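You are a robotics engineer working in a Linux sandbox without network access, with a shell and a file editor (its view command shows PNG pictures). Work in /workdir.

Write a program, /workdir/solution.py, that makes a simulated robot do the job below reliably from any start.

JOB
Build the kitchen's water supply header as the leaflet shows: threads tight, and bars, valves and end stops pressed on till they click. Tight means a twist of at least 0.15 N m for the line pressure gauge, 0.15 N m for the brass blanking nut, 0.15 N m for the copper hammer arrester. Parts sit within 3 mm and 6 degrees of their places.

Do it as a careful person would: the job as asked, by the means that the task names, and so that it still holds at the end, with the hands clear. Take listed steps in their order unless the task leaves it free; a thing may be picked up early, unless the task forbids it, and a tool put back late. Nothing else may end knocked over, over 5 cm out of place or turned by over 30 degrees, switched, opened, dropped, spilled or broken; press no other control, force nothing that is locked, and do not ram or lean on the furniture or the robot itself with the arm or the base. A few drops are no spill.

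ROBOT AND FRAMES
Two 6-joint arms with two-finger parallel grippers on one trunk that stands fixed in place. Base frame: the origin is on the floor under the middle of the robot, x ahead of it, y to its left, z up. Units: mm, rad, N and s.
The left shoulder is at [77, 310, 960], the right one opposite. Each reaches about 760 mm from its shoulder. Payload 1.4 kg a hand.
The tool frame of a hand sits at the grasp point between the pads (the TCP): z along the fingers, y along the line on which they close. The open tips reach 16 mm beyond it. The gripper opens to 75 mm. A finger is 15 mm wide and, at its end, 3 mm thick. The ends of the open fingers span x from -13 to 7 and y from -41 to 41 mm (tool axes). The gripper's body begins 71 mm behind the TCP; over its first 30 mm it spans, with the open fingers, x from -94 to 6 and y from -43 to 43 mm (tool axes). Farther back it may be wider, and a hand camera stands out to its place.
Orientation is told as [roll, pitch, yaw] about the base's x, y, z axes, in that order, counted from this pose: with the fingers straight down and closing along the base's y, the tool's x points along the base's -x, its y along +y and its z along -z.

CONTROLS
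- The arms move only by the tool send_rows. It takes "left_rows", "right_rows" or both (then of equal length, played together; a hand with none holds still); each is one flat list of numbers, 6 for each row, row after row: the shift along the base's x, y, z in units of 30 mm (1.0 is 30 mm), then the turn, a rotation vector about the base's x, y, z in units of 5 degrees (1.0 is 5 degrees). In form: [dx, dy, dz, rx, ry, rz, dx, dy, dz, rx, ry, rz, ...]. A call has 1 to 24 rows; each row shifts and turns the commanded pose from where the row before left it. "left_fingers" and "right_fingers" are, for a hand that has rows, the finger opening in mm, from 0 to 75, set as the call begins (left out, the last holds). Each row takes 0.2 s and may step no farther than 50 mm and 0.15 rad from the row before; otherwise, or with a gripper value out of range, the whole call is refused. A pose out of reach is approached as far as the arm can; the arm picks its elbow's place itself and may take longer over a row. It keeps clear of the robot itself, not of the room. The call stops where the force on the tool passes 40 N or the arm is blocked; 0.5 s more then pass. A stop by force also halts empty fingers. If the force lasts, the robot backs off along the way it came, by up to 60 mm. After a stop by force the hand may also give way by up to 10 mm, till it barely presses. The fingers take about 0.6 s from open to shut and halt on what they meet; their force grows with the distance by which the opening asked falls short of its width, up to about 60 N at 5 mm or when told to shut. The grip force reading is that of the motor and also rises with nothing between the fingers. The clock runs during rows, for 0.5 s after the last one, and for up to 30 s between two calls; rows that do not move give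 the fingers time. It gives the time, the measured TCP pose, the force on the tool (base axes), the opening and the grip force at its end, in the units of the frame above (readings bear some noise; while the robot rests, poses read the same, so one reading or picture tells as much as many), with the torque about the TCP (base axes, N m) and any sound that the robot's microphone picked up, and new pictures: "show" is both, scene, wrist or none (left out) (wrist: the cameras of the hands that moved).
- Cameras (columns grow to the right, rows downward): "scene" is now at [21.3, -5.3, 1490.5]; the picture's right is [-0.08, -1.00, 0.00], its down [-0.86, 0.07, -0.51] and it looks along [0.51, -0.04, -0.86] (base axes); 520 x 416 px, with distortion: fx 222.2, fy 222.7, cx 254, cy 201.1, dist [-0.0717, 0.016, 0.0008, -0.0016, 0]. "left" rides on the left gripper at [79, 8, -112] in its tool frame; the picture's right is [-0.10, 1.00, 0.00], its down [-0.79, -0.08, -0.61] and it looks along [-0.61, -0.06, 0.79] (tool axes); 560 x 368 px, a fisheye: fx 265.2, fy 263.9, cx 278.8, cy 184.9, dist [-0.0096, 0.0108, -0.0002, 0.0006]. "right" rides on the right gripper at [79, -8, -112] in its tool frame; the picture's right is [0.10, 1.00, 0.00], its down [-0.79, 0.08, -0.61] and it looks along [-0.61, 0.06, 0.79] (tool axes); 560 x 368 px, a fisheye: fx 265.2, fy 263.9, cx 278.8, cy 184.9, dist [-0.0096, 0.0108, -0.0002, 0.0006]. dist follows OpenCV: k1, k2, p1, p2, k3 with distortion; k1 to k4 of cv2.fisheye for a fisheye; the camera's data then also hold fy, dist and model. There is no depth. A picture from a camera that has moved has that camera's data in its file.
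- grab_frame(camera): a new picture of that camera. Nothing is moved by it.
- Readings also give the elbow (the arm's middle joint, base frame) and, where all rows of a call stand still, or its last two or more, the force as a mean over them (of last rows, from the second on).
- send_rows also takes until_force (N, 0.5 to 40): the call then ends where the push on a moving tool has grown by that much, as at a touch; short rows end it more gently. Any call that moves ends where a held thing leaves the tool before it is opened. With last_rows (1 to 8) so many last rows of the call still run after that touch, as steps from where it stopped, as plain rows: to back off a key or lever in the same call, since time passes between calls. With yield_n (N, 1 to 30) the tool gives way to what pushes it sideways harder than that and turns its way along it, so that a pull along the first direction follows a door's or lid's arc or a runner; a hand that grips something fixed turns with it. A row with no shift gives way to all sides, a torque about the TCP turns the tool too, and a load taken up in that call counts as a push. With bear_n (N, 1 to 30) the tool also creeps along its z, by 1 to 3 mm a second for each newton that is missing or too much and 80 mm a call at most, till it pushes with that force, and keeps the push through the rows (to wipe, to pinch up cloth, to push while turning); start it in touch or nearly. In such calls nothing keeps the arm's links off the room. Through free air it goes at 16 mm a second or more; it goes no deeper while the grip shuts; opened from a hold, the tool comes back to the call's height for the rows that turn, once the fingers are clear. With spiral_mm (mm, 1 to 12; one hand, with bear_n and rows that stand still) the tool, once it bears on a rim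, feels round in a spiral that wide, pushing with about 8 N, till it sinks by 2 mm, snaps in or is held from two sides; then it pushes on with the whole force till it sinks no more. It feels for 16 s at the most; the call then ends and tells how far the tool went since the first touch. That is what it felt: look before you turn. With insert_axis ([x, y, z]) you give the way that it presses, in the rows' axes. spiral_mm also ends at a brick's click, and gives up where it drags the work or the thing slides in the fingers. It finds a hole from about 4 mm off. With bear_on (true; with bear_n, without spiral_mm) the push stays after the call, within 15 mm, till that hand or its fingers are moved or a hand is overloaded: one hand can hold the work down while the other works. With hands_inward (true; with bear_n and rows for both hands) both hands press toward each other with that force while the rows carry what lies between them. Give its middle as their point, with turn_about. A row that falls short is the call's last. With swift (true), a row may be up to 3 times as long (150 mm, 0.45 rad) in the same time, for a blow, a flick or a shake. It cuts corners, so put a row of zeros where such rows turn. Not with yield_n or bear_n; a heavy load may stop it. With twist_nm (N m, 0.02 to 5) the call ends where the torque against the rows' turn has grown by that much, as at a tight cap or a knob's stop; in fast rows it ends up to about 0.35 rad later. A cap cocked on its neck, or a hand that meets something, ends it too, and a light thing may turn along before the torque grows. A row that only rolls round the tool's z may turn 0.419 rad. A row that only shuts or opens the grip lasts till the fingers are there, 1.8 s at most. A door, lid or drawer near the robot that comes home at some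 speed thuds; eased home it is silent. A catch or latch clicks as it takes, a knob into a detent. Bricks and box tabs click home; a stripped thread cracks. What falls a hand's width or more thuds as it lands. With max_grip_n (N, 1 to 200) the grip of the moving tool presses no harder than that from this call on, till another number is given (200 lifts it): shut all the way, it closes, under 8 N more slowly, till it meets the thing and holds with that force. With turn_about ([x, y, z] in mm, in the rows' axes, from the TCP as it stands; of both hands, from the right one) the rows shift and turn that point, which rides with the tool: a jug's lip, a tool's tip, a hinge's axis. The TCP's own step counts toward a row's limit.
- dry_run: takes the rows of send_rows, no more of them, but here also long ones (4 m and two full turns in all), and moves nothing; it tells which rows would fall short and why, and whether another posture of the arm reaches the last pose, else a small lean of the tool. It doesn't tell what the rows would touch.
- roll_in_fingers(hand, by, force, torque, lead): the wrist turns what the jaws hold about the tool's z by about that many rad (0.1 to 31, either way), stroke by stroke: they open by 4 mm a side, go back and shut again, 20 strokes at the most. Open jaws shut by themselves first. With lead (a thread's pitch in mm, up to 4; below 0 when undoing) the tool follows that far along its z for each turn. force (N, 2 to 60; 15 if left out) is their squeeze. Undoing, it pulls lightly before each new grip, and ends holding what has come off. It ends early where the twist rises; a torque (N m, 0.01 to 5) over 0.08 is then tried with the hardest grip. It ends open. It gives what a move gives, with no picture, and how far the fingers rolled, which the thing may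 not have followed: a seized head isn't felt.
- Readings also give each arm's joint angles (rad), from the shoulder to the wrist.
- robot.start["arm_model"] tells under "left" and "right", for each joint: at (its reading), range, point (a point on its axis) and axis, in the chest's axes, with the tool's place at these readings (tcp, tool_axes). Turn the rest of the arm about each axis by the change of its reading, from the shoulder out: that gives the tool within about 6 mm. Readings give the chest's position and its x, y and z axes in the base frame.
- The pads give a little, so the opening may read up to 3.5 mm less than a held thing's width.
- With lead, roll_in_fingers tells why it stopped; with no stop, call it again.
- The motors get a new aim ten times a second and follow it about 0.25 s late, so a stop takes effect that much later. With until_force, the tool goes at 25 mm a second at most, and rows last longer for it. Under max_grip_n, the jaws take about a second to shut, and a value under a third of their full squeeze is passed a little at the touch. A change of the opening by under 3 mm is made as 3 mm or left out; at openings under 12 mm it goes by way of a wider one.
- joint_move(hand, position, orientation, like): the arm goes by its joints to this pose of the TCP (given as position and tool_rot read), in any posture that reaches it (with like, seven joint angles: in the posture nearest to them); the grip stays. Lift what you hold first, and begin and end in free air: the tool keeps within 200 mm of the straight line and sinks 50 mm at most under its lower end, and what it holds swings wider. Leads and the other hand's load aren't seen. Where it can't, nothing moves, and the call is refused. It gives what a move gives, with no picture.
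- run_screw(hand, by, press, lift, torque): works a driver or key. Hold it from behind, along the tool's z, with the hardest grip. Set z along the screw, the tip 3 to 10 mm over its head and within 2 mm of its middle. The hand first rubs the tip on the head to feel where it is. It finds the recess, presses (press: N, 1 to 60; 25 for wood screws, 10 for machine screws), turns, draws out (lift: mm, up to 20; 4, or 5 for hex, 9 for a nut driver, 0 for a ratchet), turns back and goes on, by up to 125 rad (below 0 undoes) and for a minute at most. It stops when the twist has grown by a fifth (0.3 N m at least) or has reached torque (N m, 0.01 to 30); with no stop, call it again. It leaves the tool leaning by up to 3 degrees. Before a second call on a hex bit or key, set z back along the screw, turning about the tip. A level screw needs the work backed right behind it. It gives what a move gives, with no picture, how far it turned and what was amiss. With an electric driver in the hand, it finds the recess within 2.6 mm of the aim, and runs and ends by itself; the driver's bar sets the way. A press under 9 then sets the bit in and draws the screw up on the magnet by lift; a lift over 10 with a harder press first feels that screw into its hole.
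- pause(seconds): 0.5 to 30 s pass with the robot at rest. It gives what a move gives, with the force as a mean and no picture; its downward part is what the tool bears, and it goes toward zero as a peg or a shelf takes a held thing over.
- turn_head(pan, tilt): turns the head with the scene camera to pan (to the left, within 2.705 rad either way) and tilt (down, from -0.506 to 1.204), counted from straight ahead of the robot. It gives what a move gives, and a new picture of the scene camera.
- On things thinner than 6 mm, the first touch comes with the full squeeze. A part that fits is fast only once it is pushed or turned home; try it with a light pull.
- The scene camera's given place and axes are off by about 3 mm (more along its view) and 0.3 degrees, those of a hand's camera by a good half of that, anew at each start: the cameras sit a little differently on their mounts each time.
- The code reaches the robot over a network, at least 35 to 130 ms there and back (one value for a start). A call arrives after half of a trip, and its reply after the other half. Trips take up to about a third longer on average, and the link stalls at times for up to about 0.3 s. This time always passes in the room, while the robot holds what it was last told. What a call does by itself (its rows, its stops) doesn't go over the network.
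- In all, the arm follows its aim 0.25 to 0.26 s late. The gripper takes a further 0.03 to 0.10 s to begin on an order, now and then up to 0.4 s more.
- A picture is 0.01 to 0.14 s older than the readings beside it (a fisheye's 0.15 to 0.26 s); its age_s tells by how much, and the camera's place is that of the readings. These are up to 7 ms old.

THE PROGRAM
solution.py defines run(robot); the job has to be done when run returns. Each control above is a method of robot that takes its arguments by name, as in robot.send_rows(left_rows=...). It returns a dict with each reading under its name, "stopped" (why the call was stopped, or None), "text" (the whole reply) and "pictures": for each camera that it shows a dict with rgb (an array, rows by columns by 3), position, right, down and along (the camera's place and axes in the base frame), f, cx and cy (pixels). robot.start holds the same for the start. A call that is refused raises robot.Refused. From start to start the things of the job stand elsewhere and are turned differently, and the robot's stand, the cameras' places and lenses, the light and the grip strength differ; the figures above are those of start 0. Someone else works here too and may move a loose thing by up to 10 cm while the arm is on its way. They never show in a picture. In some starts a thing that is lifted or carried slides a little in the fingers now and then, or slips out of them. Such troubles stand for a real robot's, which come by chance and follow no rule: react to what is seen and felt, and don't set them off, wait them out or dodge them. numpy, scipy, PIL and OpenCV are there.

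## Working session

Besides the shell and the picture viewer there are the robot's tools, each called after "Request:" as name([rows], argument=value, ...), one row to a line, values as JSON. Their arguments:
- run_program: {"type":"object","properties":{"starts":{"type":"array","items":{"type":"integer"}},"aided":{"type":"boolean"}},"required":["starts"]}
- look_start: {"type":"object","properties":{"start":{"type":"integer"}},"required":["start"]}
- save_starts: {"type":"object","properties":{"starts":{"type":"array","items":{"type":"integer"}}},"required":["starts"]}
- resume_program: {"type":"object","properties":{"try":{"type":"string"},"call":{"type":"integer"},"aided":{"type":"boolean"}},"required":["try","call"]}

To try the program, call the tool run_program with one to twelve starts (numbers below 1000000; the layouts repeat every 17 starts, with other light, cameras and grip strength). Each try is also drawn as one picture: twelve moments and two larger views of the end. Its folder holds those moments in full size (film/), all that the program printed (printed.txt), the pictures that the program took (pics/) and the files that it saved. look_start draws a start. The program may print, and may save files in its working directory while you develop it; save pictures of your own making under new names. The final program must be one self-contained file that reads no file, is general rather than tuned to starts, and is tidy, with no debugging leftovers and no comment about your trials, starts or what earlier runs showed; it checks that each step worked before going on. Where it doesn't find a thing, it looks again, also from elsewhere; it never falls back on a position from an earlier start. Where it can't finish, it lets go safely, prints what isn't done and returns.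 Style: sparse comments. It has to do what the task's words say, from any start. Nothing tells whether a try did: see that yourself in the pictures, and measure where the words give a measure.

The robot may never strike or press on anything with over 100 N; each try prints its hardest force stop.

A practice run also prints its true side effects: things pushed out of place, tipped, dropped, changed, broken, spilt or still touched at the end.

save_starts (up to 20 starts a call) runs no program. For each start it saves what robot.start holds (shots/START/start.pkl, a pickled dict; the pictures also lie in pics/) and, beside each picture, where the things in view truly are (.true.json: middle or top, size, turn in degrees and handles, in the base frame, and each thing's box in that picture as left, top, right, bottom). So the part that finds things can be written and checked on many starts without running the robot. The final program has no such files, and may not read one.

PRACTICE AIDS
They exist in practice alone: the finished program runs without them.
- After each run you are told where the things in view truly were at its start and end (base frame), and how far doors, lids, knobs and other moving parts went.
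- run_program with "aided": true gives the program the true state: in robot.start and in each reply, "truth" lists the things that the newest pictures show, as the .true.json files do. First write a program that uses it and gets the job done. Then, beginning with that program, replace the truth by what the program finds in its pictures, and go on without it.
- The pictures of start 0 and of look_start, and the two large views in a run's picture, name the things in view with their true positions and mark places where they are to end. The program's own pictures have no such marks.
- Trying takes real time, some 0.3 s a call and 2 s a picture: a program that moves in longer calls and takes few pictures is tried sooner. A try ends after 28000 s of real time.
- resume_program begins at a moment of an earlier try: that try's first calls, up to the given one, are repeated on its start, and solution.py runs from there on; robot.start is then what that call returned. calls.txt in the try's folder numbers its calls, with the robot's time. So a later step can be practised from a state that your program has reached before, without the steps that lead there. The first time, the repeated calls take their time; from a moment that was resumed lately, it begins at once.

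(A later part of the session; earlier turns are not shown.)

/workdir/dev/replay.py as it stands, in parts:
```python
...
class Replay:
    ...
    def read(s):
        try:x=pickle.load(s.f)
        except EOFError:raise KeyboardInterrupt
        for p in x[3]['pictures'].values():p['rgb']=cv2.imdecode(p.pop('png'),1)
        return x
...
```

```bash
cd /workdir; cat > /tmp/s1.py <<'E'
import glob,re
for f in sorted(glob.glob('runs/0[2-4]*/log.txt')):
    L=open(f).read().splitlines()
    for i,l in enumerate(L):
        if l.startswith('  #') and 'held thing left' in l:
            ex=[]
            for m in L[i+1:]:
                if m.startswith('LEG'):break
                if 'examine' in m: ex.append(m)
            def short(m): return re.sub(r'^\s+#\d+ t=\S+ examine ','',m)
            print(f.split('/')[1], 'thud' if 'thud' in l else '', '|', short(ex[0]) if ex else None,'->', short(ex[-1]) if ex else None, len(ex))
E
python3 /tmp/s1.py | cut -c1-200; cat src/f_work.py
```

```text
027_start85  | stop [525.7 284.1 802.2] [-0.  0.  1.] 1 17 -15 0 -> stop [524.5 294.2 749.4] [-0. -0.  1.] 7 65 43 10 2
027_start91 thud | gauge [504.6  67.  849.8] [-0.1 -0.   1. ] 1 12 -24 0 -> gauge [668.2 123.6 775.3] [ 0.4  0.9 -0.2] 4 20 -7 0 161
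027_start99  | red bar [568.3 447.5 823.4] [-0.1 -0.1  1. ] 1 9 -79 0 -> red bar [553.3 441.4 749.4] [0. 0. 1.] 14 72 150 0 2
028_start99  | red valve [375.8 -10.6 767.9] [ 0.3 -0.7  0.7] 1 19 -24 0 -> red valve [425.2 -56.3 751.8] [-0.9  0.5 -0. ] 5 68 84 0 2
028_start99  | red valve [420.7 -31.6 782.7] [-0.7  0.7  0.1] 1 3 -41 0 -> red valve [461.4   3.4 751.8] [-0.6  0.8  0. ] 5 62 70 0 2
030_start111  | red valve [469.9 -37.6 815.5] [0. 0. 1.] 1 7 -49 0 -> red valve [479.8 -74.1 769.4] [-0.9  0.  -0.3] 6 67 88 0 2
030_start22  | blue valve [ 563.7 -223.2  826.4] [ 0. -0.  1.] 1 15 -31 0 -> blue valve [ 497.6 -275.7  762.5] [-0.1  1.  -0. ] 7 68 94 0 2
035_start141 thud | stop [555.1 187.9 927.2] [0. 0. 1.] 1 24 -7 0 -> stop [645.2 308.  748.7] [ 0. -1.  0.] 7 71 51 33 2
036_start154  | stop [574.  182.6 824.8] [-0.1  0.  -1. ] 1 22 -10 0 -> stop [517.7 197.9 768. ] [ 0.  0. -1.] 7 68 51 36 2
036_start155  | blue valve [ 429.8 -232.1  831.9] [-0.2  0.   1. ] 1 19 -19 0 -> blue valve [ 429.6 -243.6  748.5] [-0. -0.  1.] 7 70 80 0 2
036_start159  | blue bar [ 535.9 -422.8  827.4] [-0.1 -0.1  1. ] 1 9 -89 0 -> blue bar [ 540.1 -435.6  747.8] [-0.  -0.1  1. ] 15 65 112 0 2
036_start163  | stop [594.4 192.8 839.3] [ 0. -0.  1.] 1 27 -4 0 -> stop [602.7 231.5 751.6] [-1.   0.1  0. ] 7 70 45 26 2
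036_start163  | stop [481.7 290.8 768. ] [-0.  0.  1.] 1 30 2 0 -> stop [481.8 290.6 749.3] [-0.  0.  1.] 7 71 53 17 2
039_start180  | red valve [436.  -23.4 852.4] [ 0. -0.  1.] 1 16 -31 0 -> red valve [303.1 -87.1 751.2] [ 0.9  0.3 -0. ] 5 68 97 0 2
039_start180  | red valve [585.2  75.4 892.7] [ 0.  0. -1.] 1 19 -28 0 -> red valve [620.9  62.8 758.9] [ 0. -0.  1.] 1 24 -10 0 22
039_start181  | red bar [525.6 417.5 778.9] [-0.2  0.   1. ] 1 30 2 0 -> red bar [521.4 421.6 749.8] [0. 0. 1.] 12 74 215 0 2
039_start181  | arrester [621.4 -41.8 830.6] [ 0. -0.  1.] 1 24 -12 0 -> arrester [637.1  69.3 757.2] [-0. -0.  1.] 5 62 19 0 3
044_start189 thud | gauge [433.2  71.6 788.3] [-0. -0.  1.] 1 7 -23 0 False -> gauge [501.6  75.7 770.9] [-1.  -0.   0.2] 4 18 -9 0 True 79
# ---------------------------------------------------------------- handling

# How far over its seat a part first meets its mate, and below what height it has surely slipped in.
MATES = dict(bar=(21, 17), valve=(18, 14.8), pipe=(21.5, 16), stop=(18, 13.5),
             nut=(11.4, 9.9), gauge=(11.4, 9.9), arrester=(11.4, 9.9))
PITCH = 1.5
SEAT_OVER_VALVE = dict(pipe=36.5, stop=93.5)
# Where a mate may lie from the aim: along the line of sight, which a picture tells least well, and across it.
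MISSES = np.array(list(itertools.product(np.arange(-15, 16) * 0.3, np.arange(-7, 8) * 0.3)))


class Lost(Trouble):
    """A thing isn't where it was thought to be."""

    def __init__(self, thing, how):
        super().__init__(f"the {thing.name} {how}")
        self.thing = thing


def orbit(T, centre, angle, step=8):
    count = int(abs(angle) / DEG / step + 0.99)
    return [upright(centre, a) @ pose(-centre) @ T for a in np.linspace(0, angle, count + 1)[1:]]


def downward(forces):
    return -np.outer(forces, np.eye(6)[2])


def offsets(thing, seat):
    """Where a part's foot, or both ends of a bar, lie from the seat."""
    points = np.outer((-120, 120) if thing.kind == "bar" else 0, EX)
    return apply(inverse(seat) @ thing.T, points) - points


def height_over(thing, seat):
    return offsets(thing, seat)[:, 2].max()


def mated(thing, seat):
    play = dict(bar=6, pipe=5, stop=10).get(thing.kind, 4)
    return (stands(thing.T) and norm(offsets(thing, seat)[:, :2], axis=1).max() < play
            and height_over(thing, seat) < MATES[thing.kind][1])


def is_tight(twists):
    """Whether these twists beyond the free run, in N m, end well over what is asked."""
    return any(len(twists) >= count and np.mean(twists[-count:]) > least and twists[-1] > least
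               for count, least in ((1, 0.4), (3, 0.27), (6, 0.19)))


def resting_doubts(thing):
    if thing.kind == "bar":
        return [spread([1, 1, 0.3], 0.3), spread([4, 4, 2], 2)]
    if abs(thing.T[2, 2]) > 0.95:
        return [spread([1, 1, 0.2], [0.3, 0.3, 2]), spread([4, 4, 1], [3, 3, 15])]
    arm = lever(-thing.T[:3, :3] @ thing.shape.middle)
    return [arm @ doubt @ arm.T for doubt in (spread([1, 1, 0.3], 2), spread([4, 4, 2], 8))]


def grip_doubt(arm, thing, slide, pivot, across):
    """A thing in the fingers may slide along the pads and pivot between them, but hardly move across them."""
    M = lever(thing.p - apply(arm.T, PINCH)) @ both(arm.T[:3, :3])
    return M @ spread([slide, across, slide], [across, pivot, across]) @ M.T


class Hands(Rig):
    def __init__(self, robot):
        super().__init__(robot)
        self.known_grasps, self.unknown_ends = {}, set()
        self.taken_from = self.planned_grasp = None

    @property
    def board(self):
        return self.world.things[0]

    def go_home(self, arm):
        if norm(arm.T[:3, 3] - arm.home[:3, 3]) > 30:
            arm.go(arm.home, self.relief())

    def clear_for(self, arm):
        self.go_home(self.left if arm is self.right else self.right)

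    def respin(self, thing, angle):
        turn = both(thing.T[:3, :3])
        self.rehome(thing, thing.holder, turn @ spread(0.2, [0.3, 0.3, 5]) @ turn.T)
        thing.frame.value = thing.frame.value @ upright(0, angle)

    def spot(self, shot, thing, doubts):
        """Tells if a shot shows a thing within one of these doubts about its pose, and learns from it."""
        frame, fits = thing.frame, []
        spins = (0, 20, 40) if thing.kind in THREADED else (0,)
        for (level, doubt), spin in itertools.product(enumerate(doubts), spins):
            thing.frame = frame
            self.rehome(thing, thing.holder, doubt)
            if spin:
                self.respin(thing, spin * DEG)
            found = self.world.match([shot], [thing], (6, 3, 1.5) if level else (3, 1.5))
            fits.append((quality(found) - 0.05 * level - 0.02 * (spin > 0), thing.frame, found))
            if spin == spins[-1] and max(quality(fit[2]) for fit in fits) > 0.58:
                break
        _, thing.frame, found = max(fits, key=lambda fit: fit[0])
        if quality(found) > 0.38:
            self.world.accept(found)
        else:
            thing.frame = frame
        self.trace("spot", thing, [round(100 * quality(fit[2])) for fit in fits])
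        return quality(found) > 0.38

    def find_lever(self, shot, thing):
        """Turns a valve about its axis where a shot shows its lever elsewhere, or none where it is expected."""
        T, scenery, spins, scores = thing.frame.value, self.world.scenery(shot), np.arange(-1, 89) * 4 * DEG, []
        for spin in spins:
            thing.frame.value = T @ upright(0, spin)
            scores.append(Outline(shot, thing, scenery, 2).blackness() if spin == 0 or not would_roll(thing, thing.T) else -3)
        thing.frame.value, present = T, max(scores[:3])
        self.trace("lever", thing, spins[np.argmax(scores)] / DEG, max(scores), present)
        if max(scores) > present + 4 and (max(scores) > 6 or present < -3.5):
            self.respin(thing, spins[np.argmax(scores)])
            self.world.accept(self.world.match([shot], [thing], (3, 1.5)))

    def get_bearings(self, shot, near):
        """Learns from the things around. Where they fit badly, the arm has strayed from its model and is placed anew."""
        arm, world = shot.arm, self.world
        found, base = world.match([shot], near), arm.base
        if quality(found) < 0.52:
            arm.base = world.add(Frame(base.value), spread(4, 0.1), [(base, np.eye(6))])
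            again = world.match([shot], near, (6, 3, 1.5))
            self.trace("bearings", arm, round(100 * quality(found)), round(100 * quality(again)), sum(s.count for s in again))
            if quality(again) > max(quality(found) + 0.1, 0.5):
                found = again
            else:
                arm.base = base
        world.accept([s for s in found if s.held > 0.4 * s.count])

    def look(self, arm, doubts):
        """Takes a picture of the things that are in doubt and of what stands around. Tells if it shows the first."""
        shot = self.shoot(arm)
        self.get_bearings(shot, [t for t in self.world.things if t not in doubts and norm(t.p - arm.T[:3, 3]) < 200 + t.shape.reach])
        seen = [self.spot(shot, thing, levels) for thing, levels in doubts.items()]
        for thing in itertools.compress(doubts, seen):
            if thing.kind == "valve":
                self.find_lever(shot, thing)
        self.settle()
        self.shown(shot, list(doubts))
        return seen[0]

    def grasps(self, thing):
        key = thing.name, stands(thing.T)
        if key not in self.known_grasps:
            self.known_grasps[key] = Grasps(thing, key[1])
        return self.known_grasps[key]

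    def plan(self, thing, goal, toll=2):
        starts = [thing.T]
        if not stands(thing.T) and (thing in self.unknown_ends):
            starts.append(end_over_end(thing, thing.T))
        return first_leg(self.arms, thing, starts, self.grasps(thing), goal, self.board, self.relief([thing]), toll)

    def swap_ends(self, thing):
        self.attach(thing, thing, end_over_end(thing, thing.T), spread(0.1, 0.1))

    def opening(self, arm, thing, poses):
        """The finger gap that leaves the most room around a thing."""
        relief, width = self.relief([thing]), span(thing, inverse(thing.T) @ poses[0])
        spares = np.array([7, 10, 14, 18, 24, 30][:6 if stands(thing.T) else 4])
        fingers = [hand_points(width + spare, arm.sign)[:FINGER_POINTS] for spare in spares]
        room = np.minimum(spares / 2, [relief.clearance(carried(np.array(poses), points)).min() + 2 for points in fingers])
        return min(75, width + spares[np.argmax(room + spares / 100)])

    def reach(self, arm, thing, grasp, gap):
        """Brings the open fingers around a thing, if a look from above it finds it in place."""
        self.clear_for(arm)
        relief, tool = self.relief(), thing.T @ grasp
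        top = apply(thing.T, thing.shape.corners)[:, 2].max() - apply(tool, PINCH)[2]
        way = np.array(arm.way_out(tool, relief, arm.skin(gap), 3)[:max(4, int(top / 9) + 5)])
        arm.go(way[-1], relief, gap)
        if not self.look(arm, {thing: resting_doubts(thing)}):
            raise Lost(thing, "isn't where it was")
        if thing.kind not in KEYED or thing.kind == "valve" and lies(thing.T):
            grasp = spin_between(grasp, inverse(thing.T) @ tool) @ grasp
        way = [shifted(thing.T @ grasp, T[:3, 3] - tool[:3, 3]) for T in way[::-1]]
        tool = way[-1]
        if self.leeway(arm, tool, [thing]) < -1:
            raise Trouble(f"the {thing.name} has to be taken another way")
        way = [T for T in way if arm.ease(T) > -3]
        arm.play_path(subdivide([arm.T, way[0]], 12, 6) + way[1:], rest=1, free=True)
        if not (arm.creep(tool, 1.4, point=PINCH) or arm.creep(tool, 2.2, 1, PINCH)):
            arm.barred.append(tool)
            self.withdraw(arm, arm.T)
            raise Trouble(f"something is in the way at the {thing.name}")

    def take(self, arm, thing, grasp):
        self.reach(arm, thing, grasp, self.opening(arm, thing, [thing.T @ grasp]))
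        arm.set_fingers(0)
        self.taken_from, self.planned_grasp = thing.T, grasp
        doubt = grip_doubt(arm, thing, 0.3, 0.5, 1.2) if stands(thing.T) else grip_doubt(arm, thing, 1, 2, 2)
        self.rehome(thing, arm, doubt + spread(0.01, [0.01, 0.01, 1.5]))
        self.check_grip(arm)

    def rake(self, thing):
        """Draws a thing that is hard to grip where it is to a better spot, if there is a way to."""
        relief, without = self.relief(), self.relief([thing])
        for shift in better_spots(self.arms, thing, self.grasps(thing), self.board, without):
            cost, arm, start, sweep = raking(self.arms, thing, shift, relief, without)
            if cost == np.inf:
                continue
            self.trace("rake", thing, arm.side, cost, shift, start[:3, 3], start[:3, 2], start[:3, 1])
            self.reach(arm, thing, inverse(thing.T) @ start, 0)
            start = arm.T
            for T in subdivide([start, shifted(start, sweep + 4 * unit(sweep))], 20, 5):
                arm.follow([T], mm=5)
                if norm(arm.T[:3, 3] - T[:3, 3]) > 9:
                    break
            self.attach(thing, thing, shifted(thing.T, (arm.T - start)[:3, 3] * [1, 1, 0] + shift - sweep), spread(1, 1))
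            self.withdraw(arm, shifted(arm.T, -4 * unit(shift)))
            raise Lost(thing, "had to be raked to another spot")

    def check_grip(self, arm):
        thing = arm.load
        if arm.gap < min(WIDTHS[thing.kind], span(thing, inverse(thing.frame.value))) - 7:
            self.rehome(thing, None, spread(1, 1))
            raise Lost(thing, "isn't in the fingers")

    def check_load(self, arm, others=()):
        self.check_grip(arm)
        thing = arm.load
        doubts = [grip_doubt(arm, thing, *level) for level in ((0.4, 0.5, 0.2), (5, 3, 0.7), (12, 12, 3))]
        if not self.look(arm, {thing: doubts, **dict(others)}):
            raise Trouble(f"the {thing.name} can't be made out in the fingers")

    def leaning(self, mate, seat):
        """The doubts about a pipe under an end stop's seat. Its lean is judged afresh at each look."""
        if mate.kind != "pipe":
            return {}
        foot = shifted(seat, EZ * (SEAT_OVER_VALVE["pipe"] - SEAT_OVER_VALVE["stop"]))
        self.attach(mate, self.board, foot, spread(0.3, 0.1))
        return {mate: [spread(0.1, [1.5, 1.5, 1]), spread(0.3, [4, 4, 1])]}

    def release(self, arm, T):
        """Takes the force off the held thing, lets go of it and rises clear."""
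        thing = arm.load
        arm.push(T, [0, 0, -WEIGHTS[thing.kind]], 2 + int(abs(arm.wrench[2]) / 5))
        gap = self.opening(arm, thing, [T])
        self.rehome(thing, None, spread(0.7, 1))
        arm.wrench = np.zeros(6)
        arm.set_fingers(gap)
        self.withdraw(arm, T)

    def withdraw(self, arm, T):
        way = arm.way_out(T, self.relief(), arm.skin(), 3)
        arm.play_path(way[1:] or way, rest=1, free=True)

    def holding(self, arm, T, height=0.0, aside=0.0):
        """The tool's pose that puts the held thing at this pose, or over it; a round thing may end turned."""
        grasp = inverse(arm.load.frame.value)
        if arm.load.kind not in KEYED:
            grasp = spin_between(grasp, self.planned_grasp) @ grasp
        return shifted(T, EZ * height + aside) @ grasp

    def leeway(self, arm, tools, without=()):
        """The lesser of the joints' ease and of the room around the hand, at each of these poses."""
        return np.minimum(arm.ease(tools), arm.room(tools, self.relief(without), hand_points(arm.gap + 7 * arm.shut, arm.sign)))

    def set_down(self, arm, T):
        thing = arm.load
        arm.go(self.holding(arm, T, 14), self.relief())
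        self.check_load(arm)
        if self.leeway(arm, self.holding(arm, T, 3)) < 0:
            raise Trouble(f"the {thing.name} sits badly in the fingers")
        self.land(arm, T)

    def land(self, arm, T):
        thing = arm.load
        arm.follow([self.holding(arm, T, 4)], mm=4, free=True)
        arm.play_path([self.holding(arm, T, h) for h in (2, 0, -1, -1)], downward([0, 0, 1, 2]))
        self.release(arm, self.holding(arm, T))
        T = T @ spin_between(inverse(thing.T), inverse(T))
        T = shifted(T, (apply(thing.T, thing.shape.middle) - apply(T, thing.shape.middle)) * [1, 1, 0])
        self.attach(thing, self.board, T, spread([1.2, 1.2, 0.4], [0.2, 0.2, 2]))
        if not self.look(arm, {thing: resting_doubts(thing)}):
            raise Lost(thing, "didn't stay where it was put")

    def put_away(self, arm):
        """Sets the held thing down wherever the present grip allows."""
        thing = arm.load
        choices = rests(thing, self.board, self.relief(), True) + [(self.taken_from, np.where(YAWS > 0, np.inf, 20))]
        poses = np.array([T @ SPINS for T, _ in choices]).reshape(-1, 4, 4)
        tools = poses @ self.holding(arm, np.eye(4))
        costs = np.ravel([extra for _, extra in choices]) + 30 / np.maximum(self.leeway(arm, tools), 0.01) + tools[:, 2, 2]
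        arm.go(self.holding(arm, poses[costs.argmin()], 14), self.relief())
        self.land(arm, poses[costs.argmin()])

    def descend(self, arm, T):
        """Comes straight down to where the held thing should meet its mate, and bears on it lightly."""
        arm.follow([shifted(T, EZ * 4)], mm=4, free=True)
        arm.creep(shifted(T, EZ * 4), point=arm.load.frame.value[:3, 3])
        if arm.load.kind == "bar":
            depths, forces = (-1.5, 1, 3, 5, 8, 10), (0, 0, 0.5, 1, 1, 1)
        else:
            depths, forces = (-1.5, 1, 1, 1, 1, 1), (0, 0, 1, 2.5, 4, 4)
        arm.play_path([shifted(T, -EZ * depth) for depth in depths], downward(forces), rest=1)
        if arm.load.kind == "pipe" and 1 < (T - arm.T)[2, 3] < 7:
            arm.push(shifted(T, -EZ), [0, 0, -8], 3, rest=1)

    def lower(self, arm, place, mate):
        """Brings the held thing down on its mate, trying the likeliest spots till it slips in."""
        thing = arm.load
        lip, hover = MATES[thing.kind][0], 20 if thing.kind == "stop" else 11
        chances = np.exp(-0.5 * norm(MISSES / [1.6, 0.8], axis=1) ** 1.5)
        arm.go(self.holding(arm, place(), lip + hover), self.relief())
        for _ in range(14):
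            self.check_load(arm, self.leaning(mate, place()))
            if self.leeway(arm, self.holding(arm, place(), 3)) < 0 or hides_lever(arm, thing, inverse(thing.frame.value), 62):
                raise Trouble(f"the {thing.name} sits badly in the fingers")
            sight = unit(thing.p - arm.stance.carry(arm.mount)[0][:3, 3])
            axes = rot(EZ * heading(sight))[:, :2]
            lean = (apply(mate.T, 2 * mate.shape.middle) - place()[:3, 3]) @ axes * [0, mate.kind == "pipe"]
            T = self.holding(arm, place(), lip, axes @ (MISSES[chances.argmax()] + lean))
            self.descend(arm, T)
            self.trace("lower", thing, _, axes @ (MISSES[chances.argmax()] + lean), difference(thing.T, place()))
            self.check_load(arm)
            self.trace("lower", thing, _, axes @ (MISSES[chances.argmax()] + lean), difference(thing.T, place()))
            if mated(thing, place()):
                return
            # A picture tells the distance of a held thing poorly; the height at which it met the rim tells it better.
            error = lip + 0.4 - height_over(thing, place())
            if thing.kind != "bar" and 0.8 < abs(error) < 6:
                shift = 0.7 * error * sight / min(sight[2], -0.4)
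                thing.frame.value = shifted(thing.frame.value, shift @ arm.T[:3, :3])
            landed = (thing.p - place()[:3, 3]) @ axes - lean
            chances *= 1 - 0.7 * np.exp(-0.5 * norm(MISSES - landed, axis=1) ** 2)
            arm.push(T, [0, 0, 0], 2)
            arm.follow([shifted(T, EZ * hover)], mm=6, free=True, rest=1)
        raise Trouble(f"the {thing.name} doesn't go in")

    def press(self, arm, place):
        """Pushes the held thing home, harder and harder till it clicks; a pipe only has to reach its stop."""
        thing, loose = arm.load, False
        if thing.kind == "bar" and thing not in self.clicked:
            arm.follow([self.holding(arm, place(), 8)], mm=4, free=True)
            self.check_load(arm)
            arm.creep(self.holding(arm, place(), 7), 1.0, point=thing.frame.value[:3, 3])
        T = self.holding(arm, place())
        try:
            for force in (4, 9, 14, 19, 24, 28, 32):
                path = blend(arm.T, T, 3) + [T] * 2 if force == 4 else [T] * 3
                forces = np.linspace(-arm.wrench[2], force, len(path) + 1)[1:] if force > 4 else (1, 1, 1, 2.5, 4)
                arm.play_path(path, downward(forces), rest=1)
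                self.trace("press", thing, force, arm.force, difference(thing.T, place()))
                height = height_over(thing, place())
                loose |= force == 9 and thing.kind == "valve" and height < 2.5
                if thing in self.clicked or thing.kind == "pipe" and force >= 9 or loose and force >= 19:
                    break
                if height < -10:
                    raise Trouble(f"the {thing.name} has missed its seat")
        except Stopped as stop:
            print(f"pressing the {thing.name}: {stop}")
        self.check_grip(arm)
        self.release(arm, T)

    def catch_thread(self, arm, place):
        """Gives the held part a first turn while bearing on it."""
        path = np.array(orbit(self.holding(arm, place(), height_over(arm.load, place())), place()[:3, 3], -60 * DEG, 6))
        path = path[:max(2, np.cumprod(self.leeway(arm, path) > 1.5).sum())]
        arm.play_path(path, downward([4] * len(path)))
        self.check_load(arm)
        self.release(arm, path[-1])

    def best_stroke(self, thing, seat):
        grasps, relief, choices = self.grasps(thing), self.relief([thing]), []
        for arm in self.arms:
            costs = grasps.base + np.maximum(*(grasps.around(arm, upright(p), relief) for p in (thing.p, seat[:3, 3])))
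            for steps in (3, 4, 6, 9, 12):
                stroke = over_stroke(costs, steps)
                choices.append((stroke.min() + 20 / steps, arm, grasps.poses[best(stroke)], YAWS[steps]))
        return min(choices, key=lambda choice: choice[0])[1:]

    def stroke(self, arm, start, centre, angle, twists, free_twist):
        """Grips and turns clockwise, noting the twist. Once the free twist is given, it goes in short pieces and ends where it is tight."""
        arm.set_fingers(0)
        path = orbit(start, centre, -angle, 8 if free_twist is None else 4)
        for piece in [[start] + path] if free_twist is None else [path[i:i + 2] for i in range(0, len(path), 2)]:
            arm.play_path(piece, downward([3] * len(piece)))
            twists.append(arm.torque[2] + cross(arm.T[:3, 3] - centre, arm.force)[2] / 1000)
            self.trace("turn", arm, difference(arm.T, piece[-1]), arm.torque[2] * 10, twists[-1] * 10, arm.force, arm.gap)
            if free_twist is not None and is_tight(np.array(twists) - free_twist):
                return piece[-1], True
        return path[-1], False

    def screw(self, thing, place):
        """Turns a part that has caught its thread, stroke by stroke, till it is tight twice in a row."""
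        arm, grasp, angle = self.best_stroke(thing, place())
        height = height_over(thing, place())
        start = pose(place()[:3, 3] + EZ * height) @ grasp
        gap = self.opening(arm, thing, orbit(start, place()[:3, 3], -angle))
        self.trace("stroke", thing, arm.side, apply(grasp, PINCH), angle / DEG, gap)
        self.reach(arm, thing, inverse(thing.T) @ start, gap)
        free, last, lowest, idle, was_tight = [0.08], [], np.inf, 0, False
        for count in itertools.count(1):
            centre = place()[:3, 3]
            start = pose(centre + EZ * max(height, 0)) @ grasp
            arm.creep(start, 3, point=PINCH)
            if height < 1:
                end, tight = self.stroke(arm, start, centre, angle, last, min(np.median(free), 0.15))
            else:
                end, tight = self.stroke(arm, start, centre, angle, free, None)
            turned = wrap(heading(start[:3, 1]) - heading(end[:3, 1]))
            arm.push(end, [0, 0, 0], 1, fingers=gap)
            arm.play_path([end] + orbit(end, centre, turned), rest=1, free=True)
            height, idle = height - PITCH * turned / (2 * np.pi), idle + turned
            thing.frame.value = upright([*thing.p[:2], centre[2] + height], heading(thing.T[:3, 0]) - turned)
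            if count % 4 == 0 or height < 1.5:
                doubts = [spread([0.3, 0.3, 1], [1, 1, 15]), spread(2, [3, 3, 20])]
                if not self.look(arm, {thing: doubts}) or not mated(thing, place()):
                    raise Lost(thing, "has left its thread")
                height = height_over(thing, place())
                if height < lowest - 0.5:
                    lowest, idle = height, 0
            self.trace("screw", thing, count, height, int(tight), idle / DEG, np.median(free) * 10)
            if tight and was_tight or idle > 3.2 * np.pi:
                break
            was_tight = tight
        self.withdraw(arm, start)
        if height > 1.2:
            raise Trouble(f"the {thing.name} doesn't run down its thread")
```

```bash
cd /workdir; cat build.py; cat src/g_find.py
```

```text
import glob,re,sys
HEAD='''"""Builds the water supply header: bars, blanking nut, gauge, valves, arrester, test pipes and end stops.

The outlines of the known parts are fitted to the cameras' pictures. One joint estimate holds the poses of all
things and the errors of both arms, and each look refines it. Every part is looked at before it is taken, in the
fingers, and on its seat.
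"""
'''
text='\n\n'.join(open(f).read().rstrip('\n')+'\n' for f in sorted(glob.glob('/workdir/src/*.py')))
text=''.join(l for l in text.splitlines(True) if not re.match(r'\s*self\.(trace|shown)\(',l))
assert 'trace' not in text and 'shown(' not in text
out=sys.argv[1] if len(sys.argv)>1 else '/workdir/solution.py'
open(out,'w').write(HEAD+text);compile(HEAD+text,out,'exec');print(len(text.splitlines()),'lines')
# ---------------------------------------------------------------- finding

GRID = np.stack(np.meshgrid(np.arange(250, 790, 5.0), np.arange(-680, 681, 5.0), [0], indexing="ij"), -1).reshape(-1, 3)
FLATS = ("board", "tray")
HEAD_VIEWS = ((0, 0.95), (0.3, 1.1), (-0.3, 0.85))
BOARD_VIEWS = ((-60, 90, 172, -30, 12), (10, 60, 142, -55, 42), (30, 70, 122, 5, 42), (-20, 10, 102, -25, 30), (-170, 130, 122, -45, 5))
TRAY_VIEWS = ((40, -10, 150, -30, 35), (30, 30, 150, 30, 30), (-70, 20, 150, 0, 5), (-140, -40, 130, 25, 0), (-110, 90, 130, -30, 5))
SLOTS = list(zip(np.linspace(-112, 112, 5), ("red", "blue", "blue", "red", "blue")))
TRAY_SEATS = (
    [("bar", "red", upright([10, 70, 0.5])), ("arrester", "", upright([84.3, -2, 0.4]))]
    + [("stop", "", upright([x, -72, 0.4])) for x, _ in SLOTS],
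    [("bar", "blue", upright([10.3, -70.3, 0.6]))]
    + [("valve", colour, upright([x + 0.4, 2, 0.4], -np.pi / 2)) for x, colour in SLOTS]
    + [("pipe", colour, upright([x, 68, 0])) for x, colour in SLOTS])


def attitudes(thing):
    """The ways in which a thing may rest, with its first mark over the origin."""
    yaws = np.arange(-12, 13, 4) * DEG if thing.kind in FLATS else YAWS if thing.kind == "bar" else [0]
    turns = [rot(EZ * yaw) for yaw in yaws]
    if thing.kind == "bar":
        turns += [turn @ rot(EX * side * np.pi / 2) for turn in turns for side in (1, -1)]
    elif thing.kind not in FLATS:
        tips, yaws = ((66, 90), YAWS[::3]) if thing.kind == "gauge" else ((90,), YAWS[:18:3])
        turns += [rot(EZ * yaw) @ rot(EY * tip * DEG) @ rot(EZ * np.pi / 2) for yaw in yaws for tip in tips]
        turns += [rot(EX * np.pi)] * (thing.kind == "gauge")
    return [pose([*-(R @ thing.shape.marks[0][1])[:2], -(thing.shape.corners @ R[2]).min()], R) for R in turns]


def variants(thing, T):
    """The poses that fill about the same room as this one."""
    spins = dict(valve=YAWS[::3], nut=YAWS[:6:3], gauge=YAWS[:6:3], arrester=YAWS[:6:3]).get(thing.kind, [0])
    one_way = thing.kind in ("valve", "gauge", "bar") or thing.kind == "arrester" and stands(T)
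    poses = [end @ upright(0, spin) for end in ([T] if one_way else [T, end_over_end(thing, T)]) for spin in spins]
    return [T for T in poses if not would_roll(thing, T)]


class Colours:
    """What a shot shows of each paint, outside of the things that are known."""

    def __init__(self, shot, world):
        self.shot, self.view, self.maps = shot, inverse(shot.camera()[0]), {}
        self.open = np.ones(shot.rgb.shape[:2], np.uint8)
        for _, shape, T in world.scenery(shot):
            for corners, (_, paint, *_) in zip(shape.parts, shape.solids):
                X = apply(T, (corners[:, None] + corners).reshape(-1, 3) / 2 if len(corners) == 8 else corners)
                if paint not in (PAINT["wood"], PAINT["green"]) and (X[:, 2] > 5).any():
                    cv2.fillConvexPoly(self.open, cv2.convexHull(np.round(shot.lens.project(X[X[:, 2] > 5])).astype(np.int32)), 0)
        self.open = cv2.erode(self.open, np.ones((3, 3), np.uint8))
        self.tints = cv2.GaussianBlur(colour_features(shot.rgb), (0, 0), 1.5 if shot.arm else 0.6)
        seen, rows, columns = self.pixels(GRID[::7] + EZ * BENCH_HEIGHT)
        around = self.tints[rows[seen], columns[seen]]
        around = around[norm(around - TINTS[PAINT["bench"]], axis=1) < 0.3]
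        self.bench = np.median(np.vstack([around, TINTS[PAINT["bench"]]]), 0)

    def pixels(self, points):
        X = apply(self.view, points)
        uv = self.shot.lens.project(X)
        seen = self.shot.shows(uv) & (X[..., 2] > 5)
        columns, rows = np.moveaxis(np.round(uv * seen[..., None]).astype(int), -1, 0)
        return seen & (self.open[rows, columns] > 0), rows, columns

    def likeness(self, paint, points):
        if paint not in self.maps:
            neutral = paint in (PAINT["white"], PAINT["black"])
            weights = np.float32([1, 1, 1 if neutral else 0.3])
            want, step = (TINTS[paint] - TINTS[PAINT["bench"]]) * weights, (self.tints - self.bench) * weights
            along = step @ unit(want)
            self.maps[paint] = (np.clip(2 * along / norm(want) - 0.3, 0, 1)
                                * np.clip(5 * along / (norm(step, axis=2) + 1e-6) - 3.6, 0, 1)).astype(np.float32)
            if neutral:
                greenness = -self.tints[..., 0] - np.minimum(self.tints[..., 1], 0)
                self.maps[paint] *= np.clip(2 - 13 * greenness, 0, 1)
        seen, rows, columns = self.pixels(points)
        return np.array([self.maps[paint][rows, columns] * seen, seen])


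def colour_votes(thing, colours, floor):
    """Poses of a thing for which the shots show its paints, each with a score; the best first."""
    def score(marks, T, cells):
        like, seen = sum(np.max([c.likeness(paint, cells + apply(T, point)) for paint in paints], 0)
                         for c in colours for paints, point in marks)
        return like / (seen + 0.5 * len(marks))

    marks, votes, likely = thing.shape.marks, [], {}
    halo = [(marks[0][0], point) for point in RING[::3] * (thing.shape.reach + 15)]
    for number, T in enumerate(attitudes(thing)):
        height = round(apply(T, marks[0][1])[2] / 4)
        if height not in likely:
            first = score(marks[:1], T, floor)
            likely[height] = floor[np.argsort(-first)[:min(1500, (first > 0.1).sum())]]
        cells = likely[height]
        scores = score(marks, T, cells) - score(halo, pose(apply(T, thing.shape.middle) * [1, 1, 0]), cells)
        votes += [(s, number, shifted(T, cell)) for s, cell in zip(scores, cells) if s > 0.12]
    return sorted(votes, key=lambda vote: -vote[0])


def candidates(thing, colours, floor):
    """The best poses of a thing by colour, spot by spot."""
    votes = colour_votes(thing, colours, floor)
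    middles = np.reshape([apply(T, thing.shape.middle)[:2] for *_, T in votes], (-1, 2))
    left = np.ones(len(votes), bool)
    while left.any():
        top = left.argmax()
        near = left & (norm(middles - middles[top], axis=1) < max(22, 0.7 * thing.shape.reach))
        left &= ~near
        poses = {}
        for i in np.flatnonzero(near):
            if votes[i][0] > 0.7 * votes[top][0]:
                poses.setdefault(votes[i][1], votes[i][2])
        yield apply(votes[top][2], thing.shape.middle), list(poses.values())


def merit(sightings):
    return sum(s.held - 0.3 * s.count for s in sightings)


def convincing(sightings):
    return [s for s in sightings if s.held > 0.35 * s.count]


def new_thing(kind, colour="", frame=None):
    return Thing(kind, colour, SHAPES[kind](colour) if colour else SHAPES[kind](), frame)


class Finder(Hands):
    def __init__(self, robot):
        super().__init__(robot)
        self.elusive = set()

    def floor(self):
        """The grid of spots, each at the height of the bench, tray, board or bar there."""
        x, y, _ = (GRID - self.board.p).T
        grid = GRID[(x > -255) & (x < np.where(abs(y) < 455, 150, 230)) & (abs(y) < 600)] + EZ * BENCH_HEIGHT
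        for flat in (t for t in self.world.things if t.kind in FLATS or t.kind == "bar" and stands(t.T)):
            corner = flat.shape.parts[0].max(0)
            grid[(abs(apply(inverse(flat.T), grid)) < corner)[:, :2].all(1), 2] = flat.p[2] + corner[2]
        return grid

    def find_flat(self, shots, kind, shape, seats=()):
        """Finds the board or a tray in the last overview; a tray comes with the parts that it should hold."""
        world, shot, fits = self.world, shots[-1], []
        spots = candidates(Thing(kind, "", shape), [Colours(shot, world)], GRID + EZ * BENCH_HEIGHT)
        for _, (T, *_) in itertools.islice(spots, 3):
            things = [Thing(kind, "", shape, world.add(Frame(T), spread([12, 12, 0.7], [0.05, 0.05, 3])))]
            for part, colour, seat in seats:
                link = things[0].frame, lever(T[:3, :3] @ seat[:3, 3])
                doubt = spread([0.8, 0.8, 0.3], [0.1, 0.1, 0.3 if part == "bar" else 15])
                things.append(new_thing(part, colour, world.add(Frame(T @ seat), doubt, [link])))
            fits.append((things, world.match([shot], things, (3, 1.5))))
        things, sightings = max(fits, key=lambda fit: merit(fit[1]), default=((), ()))
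        self.trace("flat", things[0], [round(quality(f[1]) * 100) for f in fits])
        if quality(sightings) > 0.35:
            world.things += things
            world.accept(convincing(sightings))
        self.settle(shots)
        return quality(sightings) > 0.35

    def learn(self, shot, widths=()):
        self.world.accept(convincing(self.world.match([shot], self.world.things, widths)))

    def review(self, shots):
        """Fits everything to all these shots anew, and drops the parts that they don't show."""
        world = self.world
        found = [s for shot in shots for s in world.match([shot], world.things)]
        for thing in world.things[:]:
            q = quality([s for s in found if s.thing is thing and s.shot.arm])
            self.trace("review", thing, round(q * 100))
            if thing.kind not in FLATS and q < 0.42:
                world.things.remove(thing)
        world.sightings = []
        world.accept([s for s in convincing(found) if s.thing in world.things])
        self.settle(shots)

    def survey(self):
        """Finds the board and the trays, and learns the arms' errors from close views of them."""
        for arm in self.arms:
            arm.follow([shifted(arm.T, EZ * max(0, 950 - arm.T[2, 3])), arm.home])
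        flats = [("board", board_shape()), *(("tray", tray_shape(i), TRAY_SEATS[i]) for i in (0, 1))]
        shots = []
        for view in HEAD_VIEWS:
            if flats:
                shots.append(self.overview(*view))
            while flats and self.find_flat(shots, *flats[0]):
                flats.pop(0)
        if flats:
            raise Trouble(f"a {flats[0][0]} is nowhere in sight")
        trays = [t for t in self.world.things if t.kind == "tray"]
        for arm in self.arms:
            tray = max(trays, key=lambda t: arm.sign * t.p[1])
            for middle, views in ((self.board.p, BOARD_VIEWS), (tray.p, TRAY_VIEWS)):
                for x, y, z, yaw, tilt in views:
                    poses = (tool_pose(middle + [x, arm.sign * y, z], arm.sign * yaw * DEG, t * DEG) for t in range(tilt, 66, 5))
                    for T in itertools.islice((T for T in poses if arm.ease(T) > 7), 1):
                        arm.follow([T], rest=1)
                        shots.append(self.shoot(arm))
                        self.learn(shots[-1], (6, 3, 1.5))
            arm.follow([arm.home])
        self.review(shots)
        return shots

    def viewpoints(self, point):
        """An arm, and two poses from which its camera has a close, free view of a point."""
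        relief = self.relief()
        ways = np.array(list(itertools.product((0, 45, 90), np.arange(0, 51, 5) * DEG, YAWS)))
        poses = np.array([tool_pose(point, yaw, tilt) @ pose([-20, 0, -100 - 25 * tilt - extra]) for extra, tilt, yaw in ways])
        choices = []
        for arm in self.arms:
            eyes = (poses @ arm.given_mount)[:, :3, 3]
            costs = ways[:, 0] / 60 + ways[:, 1] ** 2 + 3 * relief.hides(point, eyes)
            costs[(arm.ease(poses) < 3) | (arm.room(poses, relief, arm.skin(75)) < 15)] = np.inf
            first = costs.argmin()
            again = costs + 3 * np.maximum(1 - norm(eyes - eyes[first], axis=1) / 150, 0)
            choices.append((costs.min() + again.min(), arm, poses[[first, again.argmin()]]))
        cost, arm, views = min(choices, key=lambda choice: choice[0])
        return arm, views if np.isfinite(cost) else []

    def close_shots(self, point, count=2):
        arm, views = self.viewpoints(point)
        shots = []
        for T in views[:count]:
            self.clear_for(arm)
            arm.go(T, self.relief(), 75)
            shots.append(self.shoot(arm))
            self.learn(shots[-1])
        return shots

    def fit(self, thing, poses, shots, widths):
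        """Fits a thing's outline from each of these poses; gives the best pose, its frame and its sightings."""
        fits = []
        for T in poses:
            if abs(T[2, 2]) > 0.99 and thing.kind != "bar":
                doubt = spread([3, 3, 0.7], [0.3, 0.3, 15])
            else:
                arm = lever(-T[:3, :3] @ thing.shape.middle)
                doubt = arm @ spread([4, 4, 3], 5 if thing.kind == "bar" else 12) @ arm.T
            thing.frame = self.world.add(Frame(T), doubt)
            found = self.world.match(shots, [thing], widths)
            fits.append((found[0].shot.camera()[0] @ found[0].T if found else T, thing.frame, found))
        return max(fits, key=lambda fit: merit(fit[2]))

    def make_out(self, thing, poses, shots):
        T, *_ = self.fit(thing, poses, shots, (3, 1.5))
        return self.fit(thing, variants(thing, T), shots, (1.5,))[1:]

    def clashes(self, thing):
        """Whether a thing would lie inside others, as only a pipe does in its rack or its valve."""
        points = apply(thing.T, 0.75 * thing.shape.skin + 0.25 * thing.shape.middle)
        others = [t for t in self.world.things if thing.kind != "pipe" or t.kind not in ("tray", "valve")]
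        return np.mean(np.min([t.shape.distance(apply(inverse(t.T), points)) for t in others], 0) < -2.5) > 0.08

    def take_in(self, thing, poses, shots):
        """Tells if these close shots show the thing at one of these poses, and takes it in if so."""
        thing.frame, found = self.make_out(thing, poses, shots)
        twin = dict(nut="stop", stop="nut").get(thing.kind)
        rival = self.make_out(new_thing(twin), poses, shots)[1] if twin and quality(found) > 0.46 else []
        self.trace("examine", thing, thing.p, thing.T[:3, 2], len(poses), round(quality(found) * 100), round(merit(found)), round(merit(rival)), self.clashes(thing))
        least = 15 if thing in self.elusive else 28
        seen = quality(found) > 0.46 and merit(found) > max(merit(rival), least) and not self.clashes(thing)
        if seen:
            self.world.things.append(thing)
            self.world.accept(found)
        return seen

    def spots(self, thing, shots, point, radius, count):
        """The likeliest spots for a thing around a point, by the colours in these shots."""
        floor = self.floor()
        floor = floor[norm((floor - point)[:, :2], axis=1) < radius + thing.shape.reach]
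        return list(itertools.islice(candidates(thing, [Colours(s, self.world) for s in shots], floor), count)) if shots else []

    def searches(self):
        """Sets of shots of the whole bench, each more thorough than the last."""
        for view in HEAD_VIEWS[:2]:
            for arm in self.arms:
                self.go_home(arm)
            yield [self.overview(*view)]
        for side, x in itertools.product((1, -1), (-160, 30)):
            yield [shot for y in (40, 200, 360, 500)
                   for shot in self.close_shots(np.array([self.board.p[0] + x, side * y, BENCH_HEIGHT + 20]), 1)]

    def search(self, thing, shots, centre, radius):
        """Examines the likeliest spots for a thing: around the centre in these shots, and then everywhere."""
        tried = []
        for wide in itertools.chain([shots], self.searches()):
            for point, _ in self.spots(thing, wide, centre, radius, 3):
                if all(norm(point - other) > 20 for other in tried):
                    tried.append(point)
                    close = self.close_shots(point)
                    seen = any(self.take_in(thing, poses, close) for _, poses in self.spots(thing, close, point, 30, 2))
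                    self.settle(shots)
                    if seen:
                        return
            radius = np.inf
        thing.frame = None
        self.elusive.add(thing)
        raise Trouble(f"the {thing.name} can't be found")

    def find(self, thing, shots=(), seat=None):
        """Looks for a thing: first where it was last seen, and on its seat if it may have dropped there."""
        axis = np.zeros(3)
        if thing.frame:
            last = thing.T
            axis, centre = last[:3, 2], apply(last, thing.shape.middle)
            shots = self.close_shots(centre)
            guesses = [[last]]
            if norm((last - seat)[:2, 3]) < 30:
                guesses.append([shifted(seat, EZ * height) for height in np.arange(0, MATES[thing.kind][0] + 1, 3)])
            if not (shots and any(self.take_in(thing, poses, shots) for poses in guesses)):
                self.search(thing, shots, centre, 130)
        else:
            self.search(thing, shots, self.board.p, np.inf)
        # A valve looks alike at both ends; they are still known if it has only rolled or been shifted.
        if thing.kind == "valve" and abs(thing.T[:3, 2] @ axis) < 0.85:
            self.unknown_ends.add(thing)
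        elif thing.kind == "valve" and thing.T[:3, 2] @ axis < 0:
            self.swap_ends(thing)
        self.settle(shots)
```

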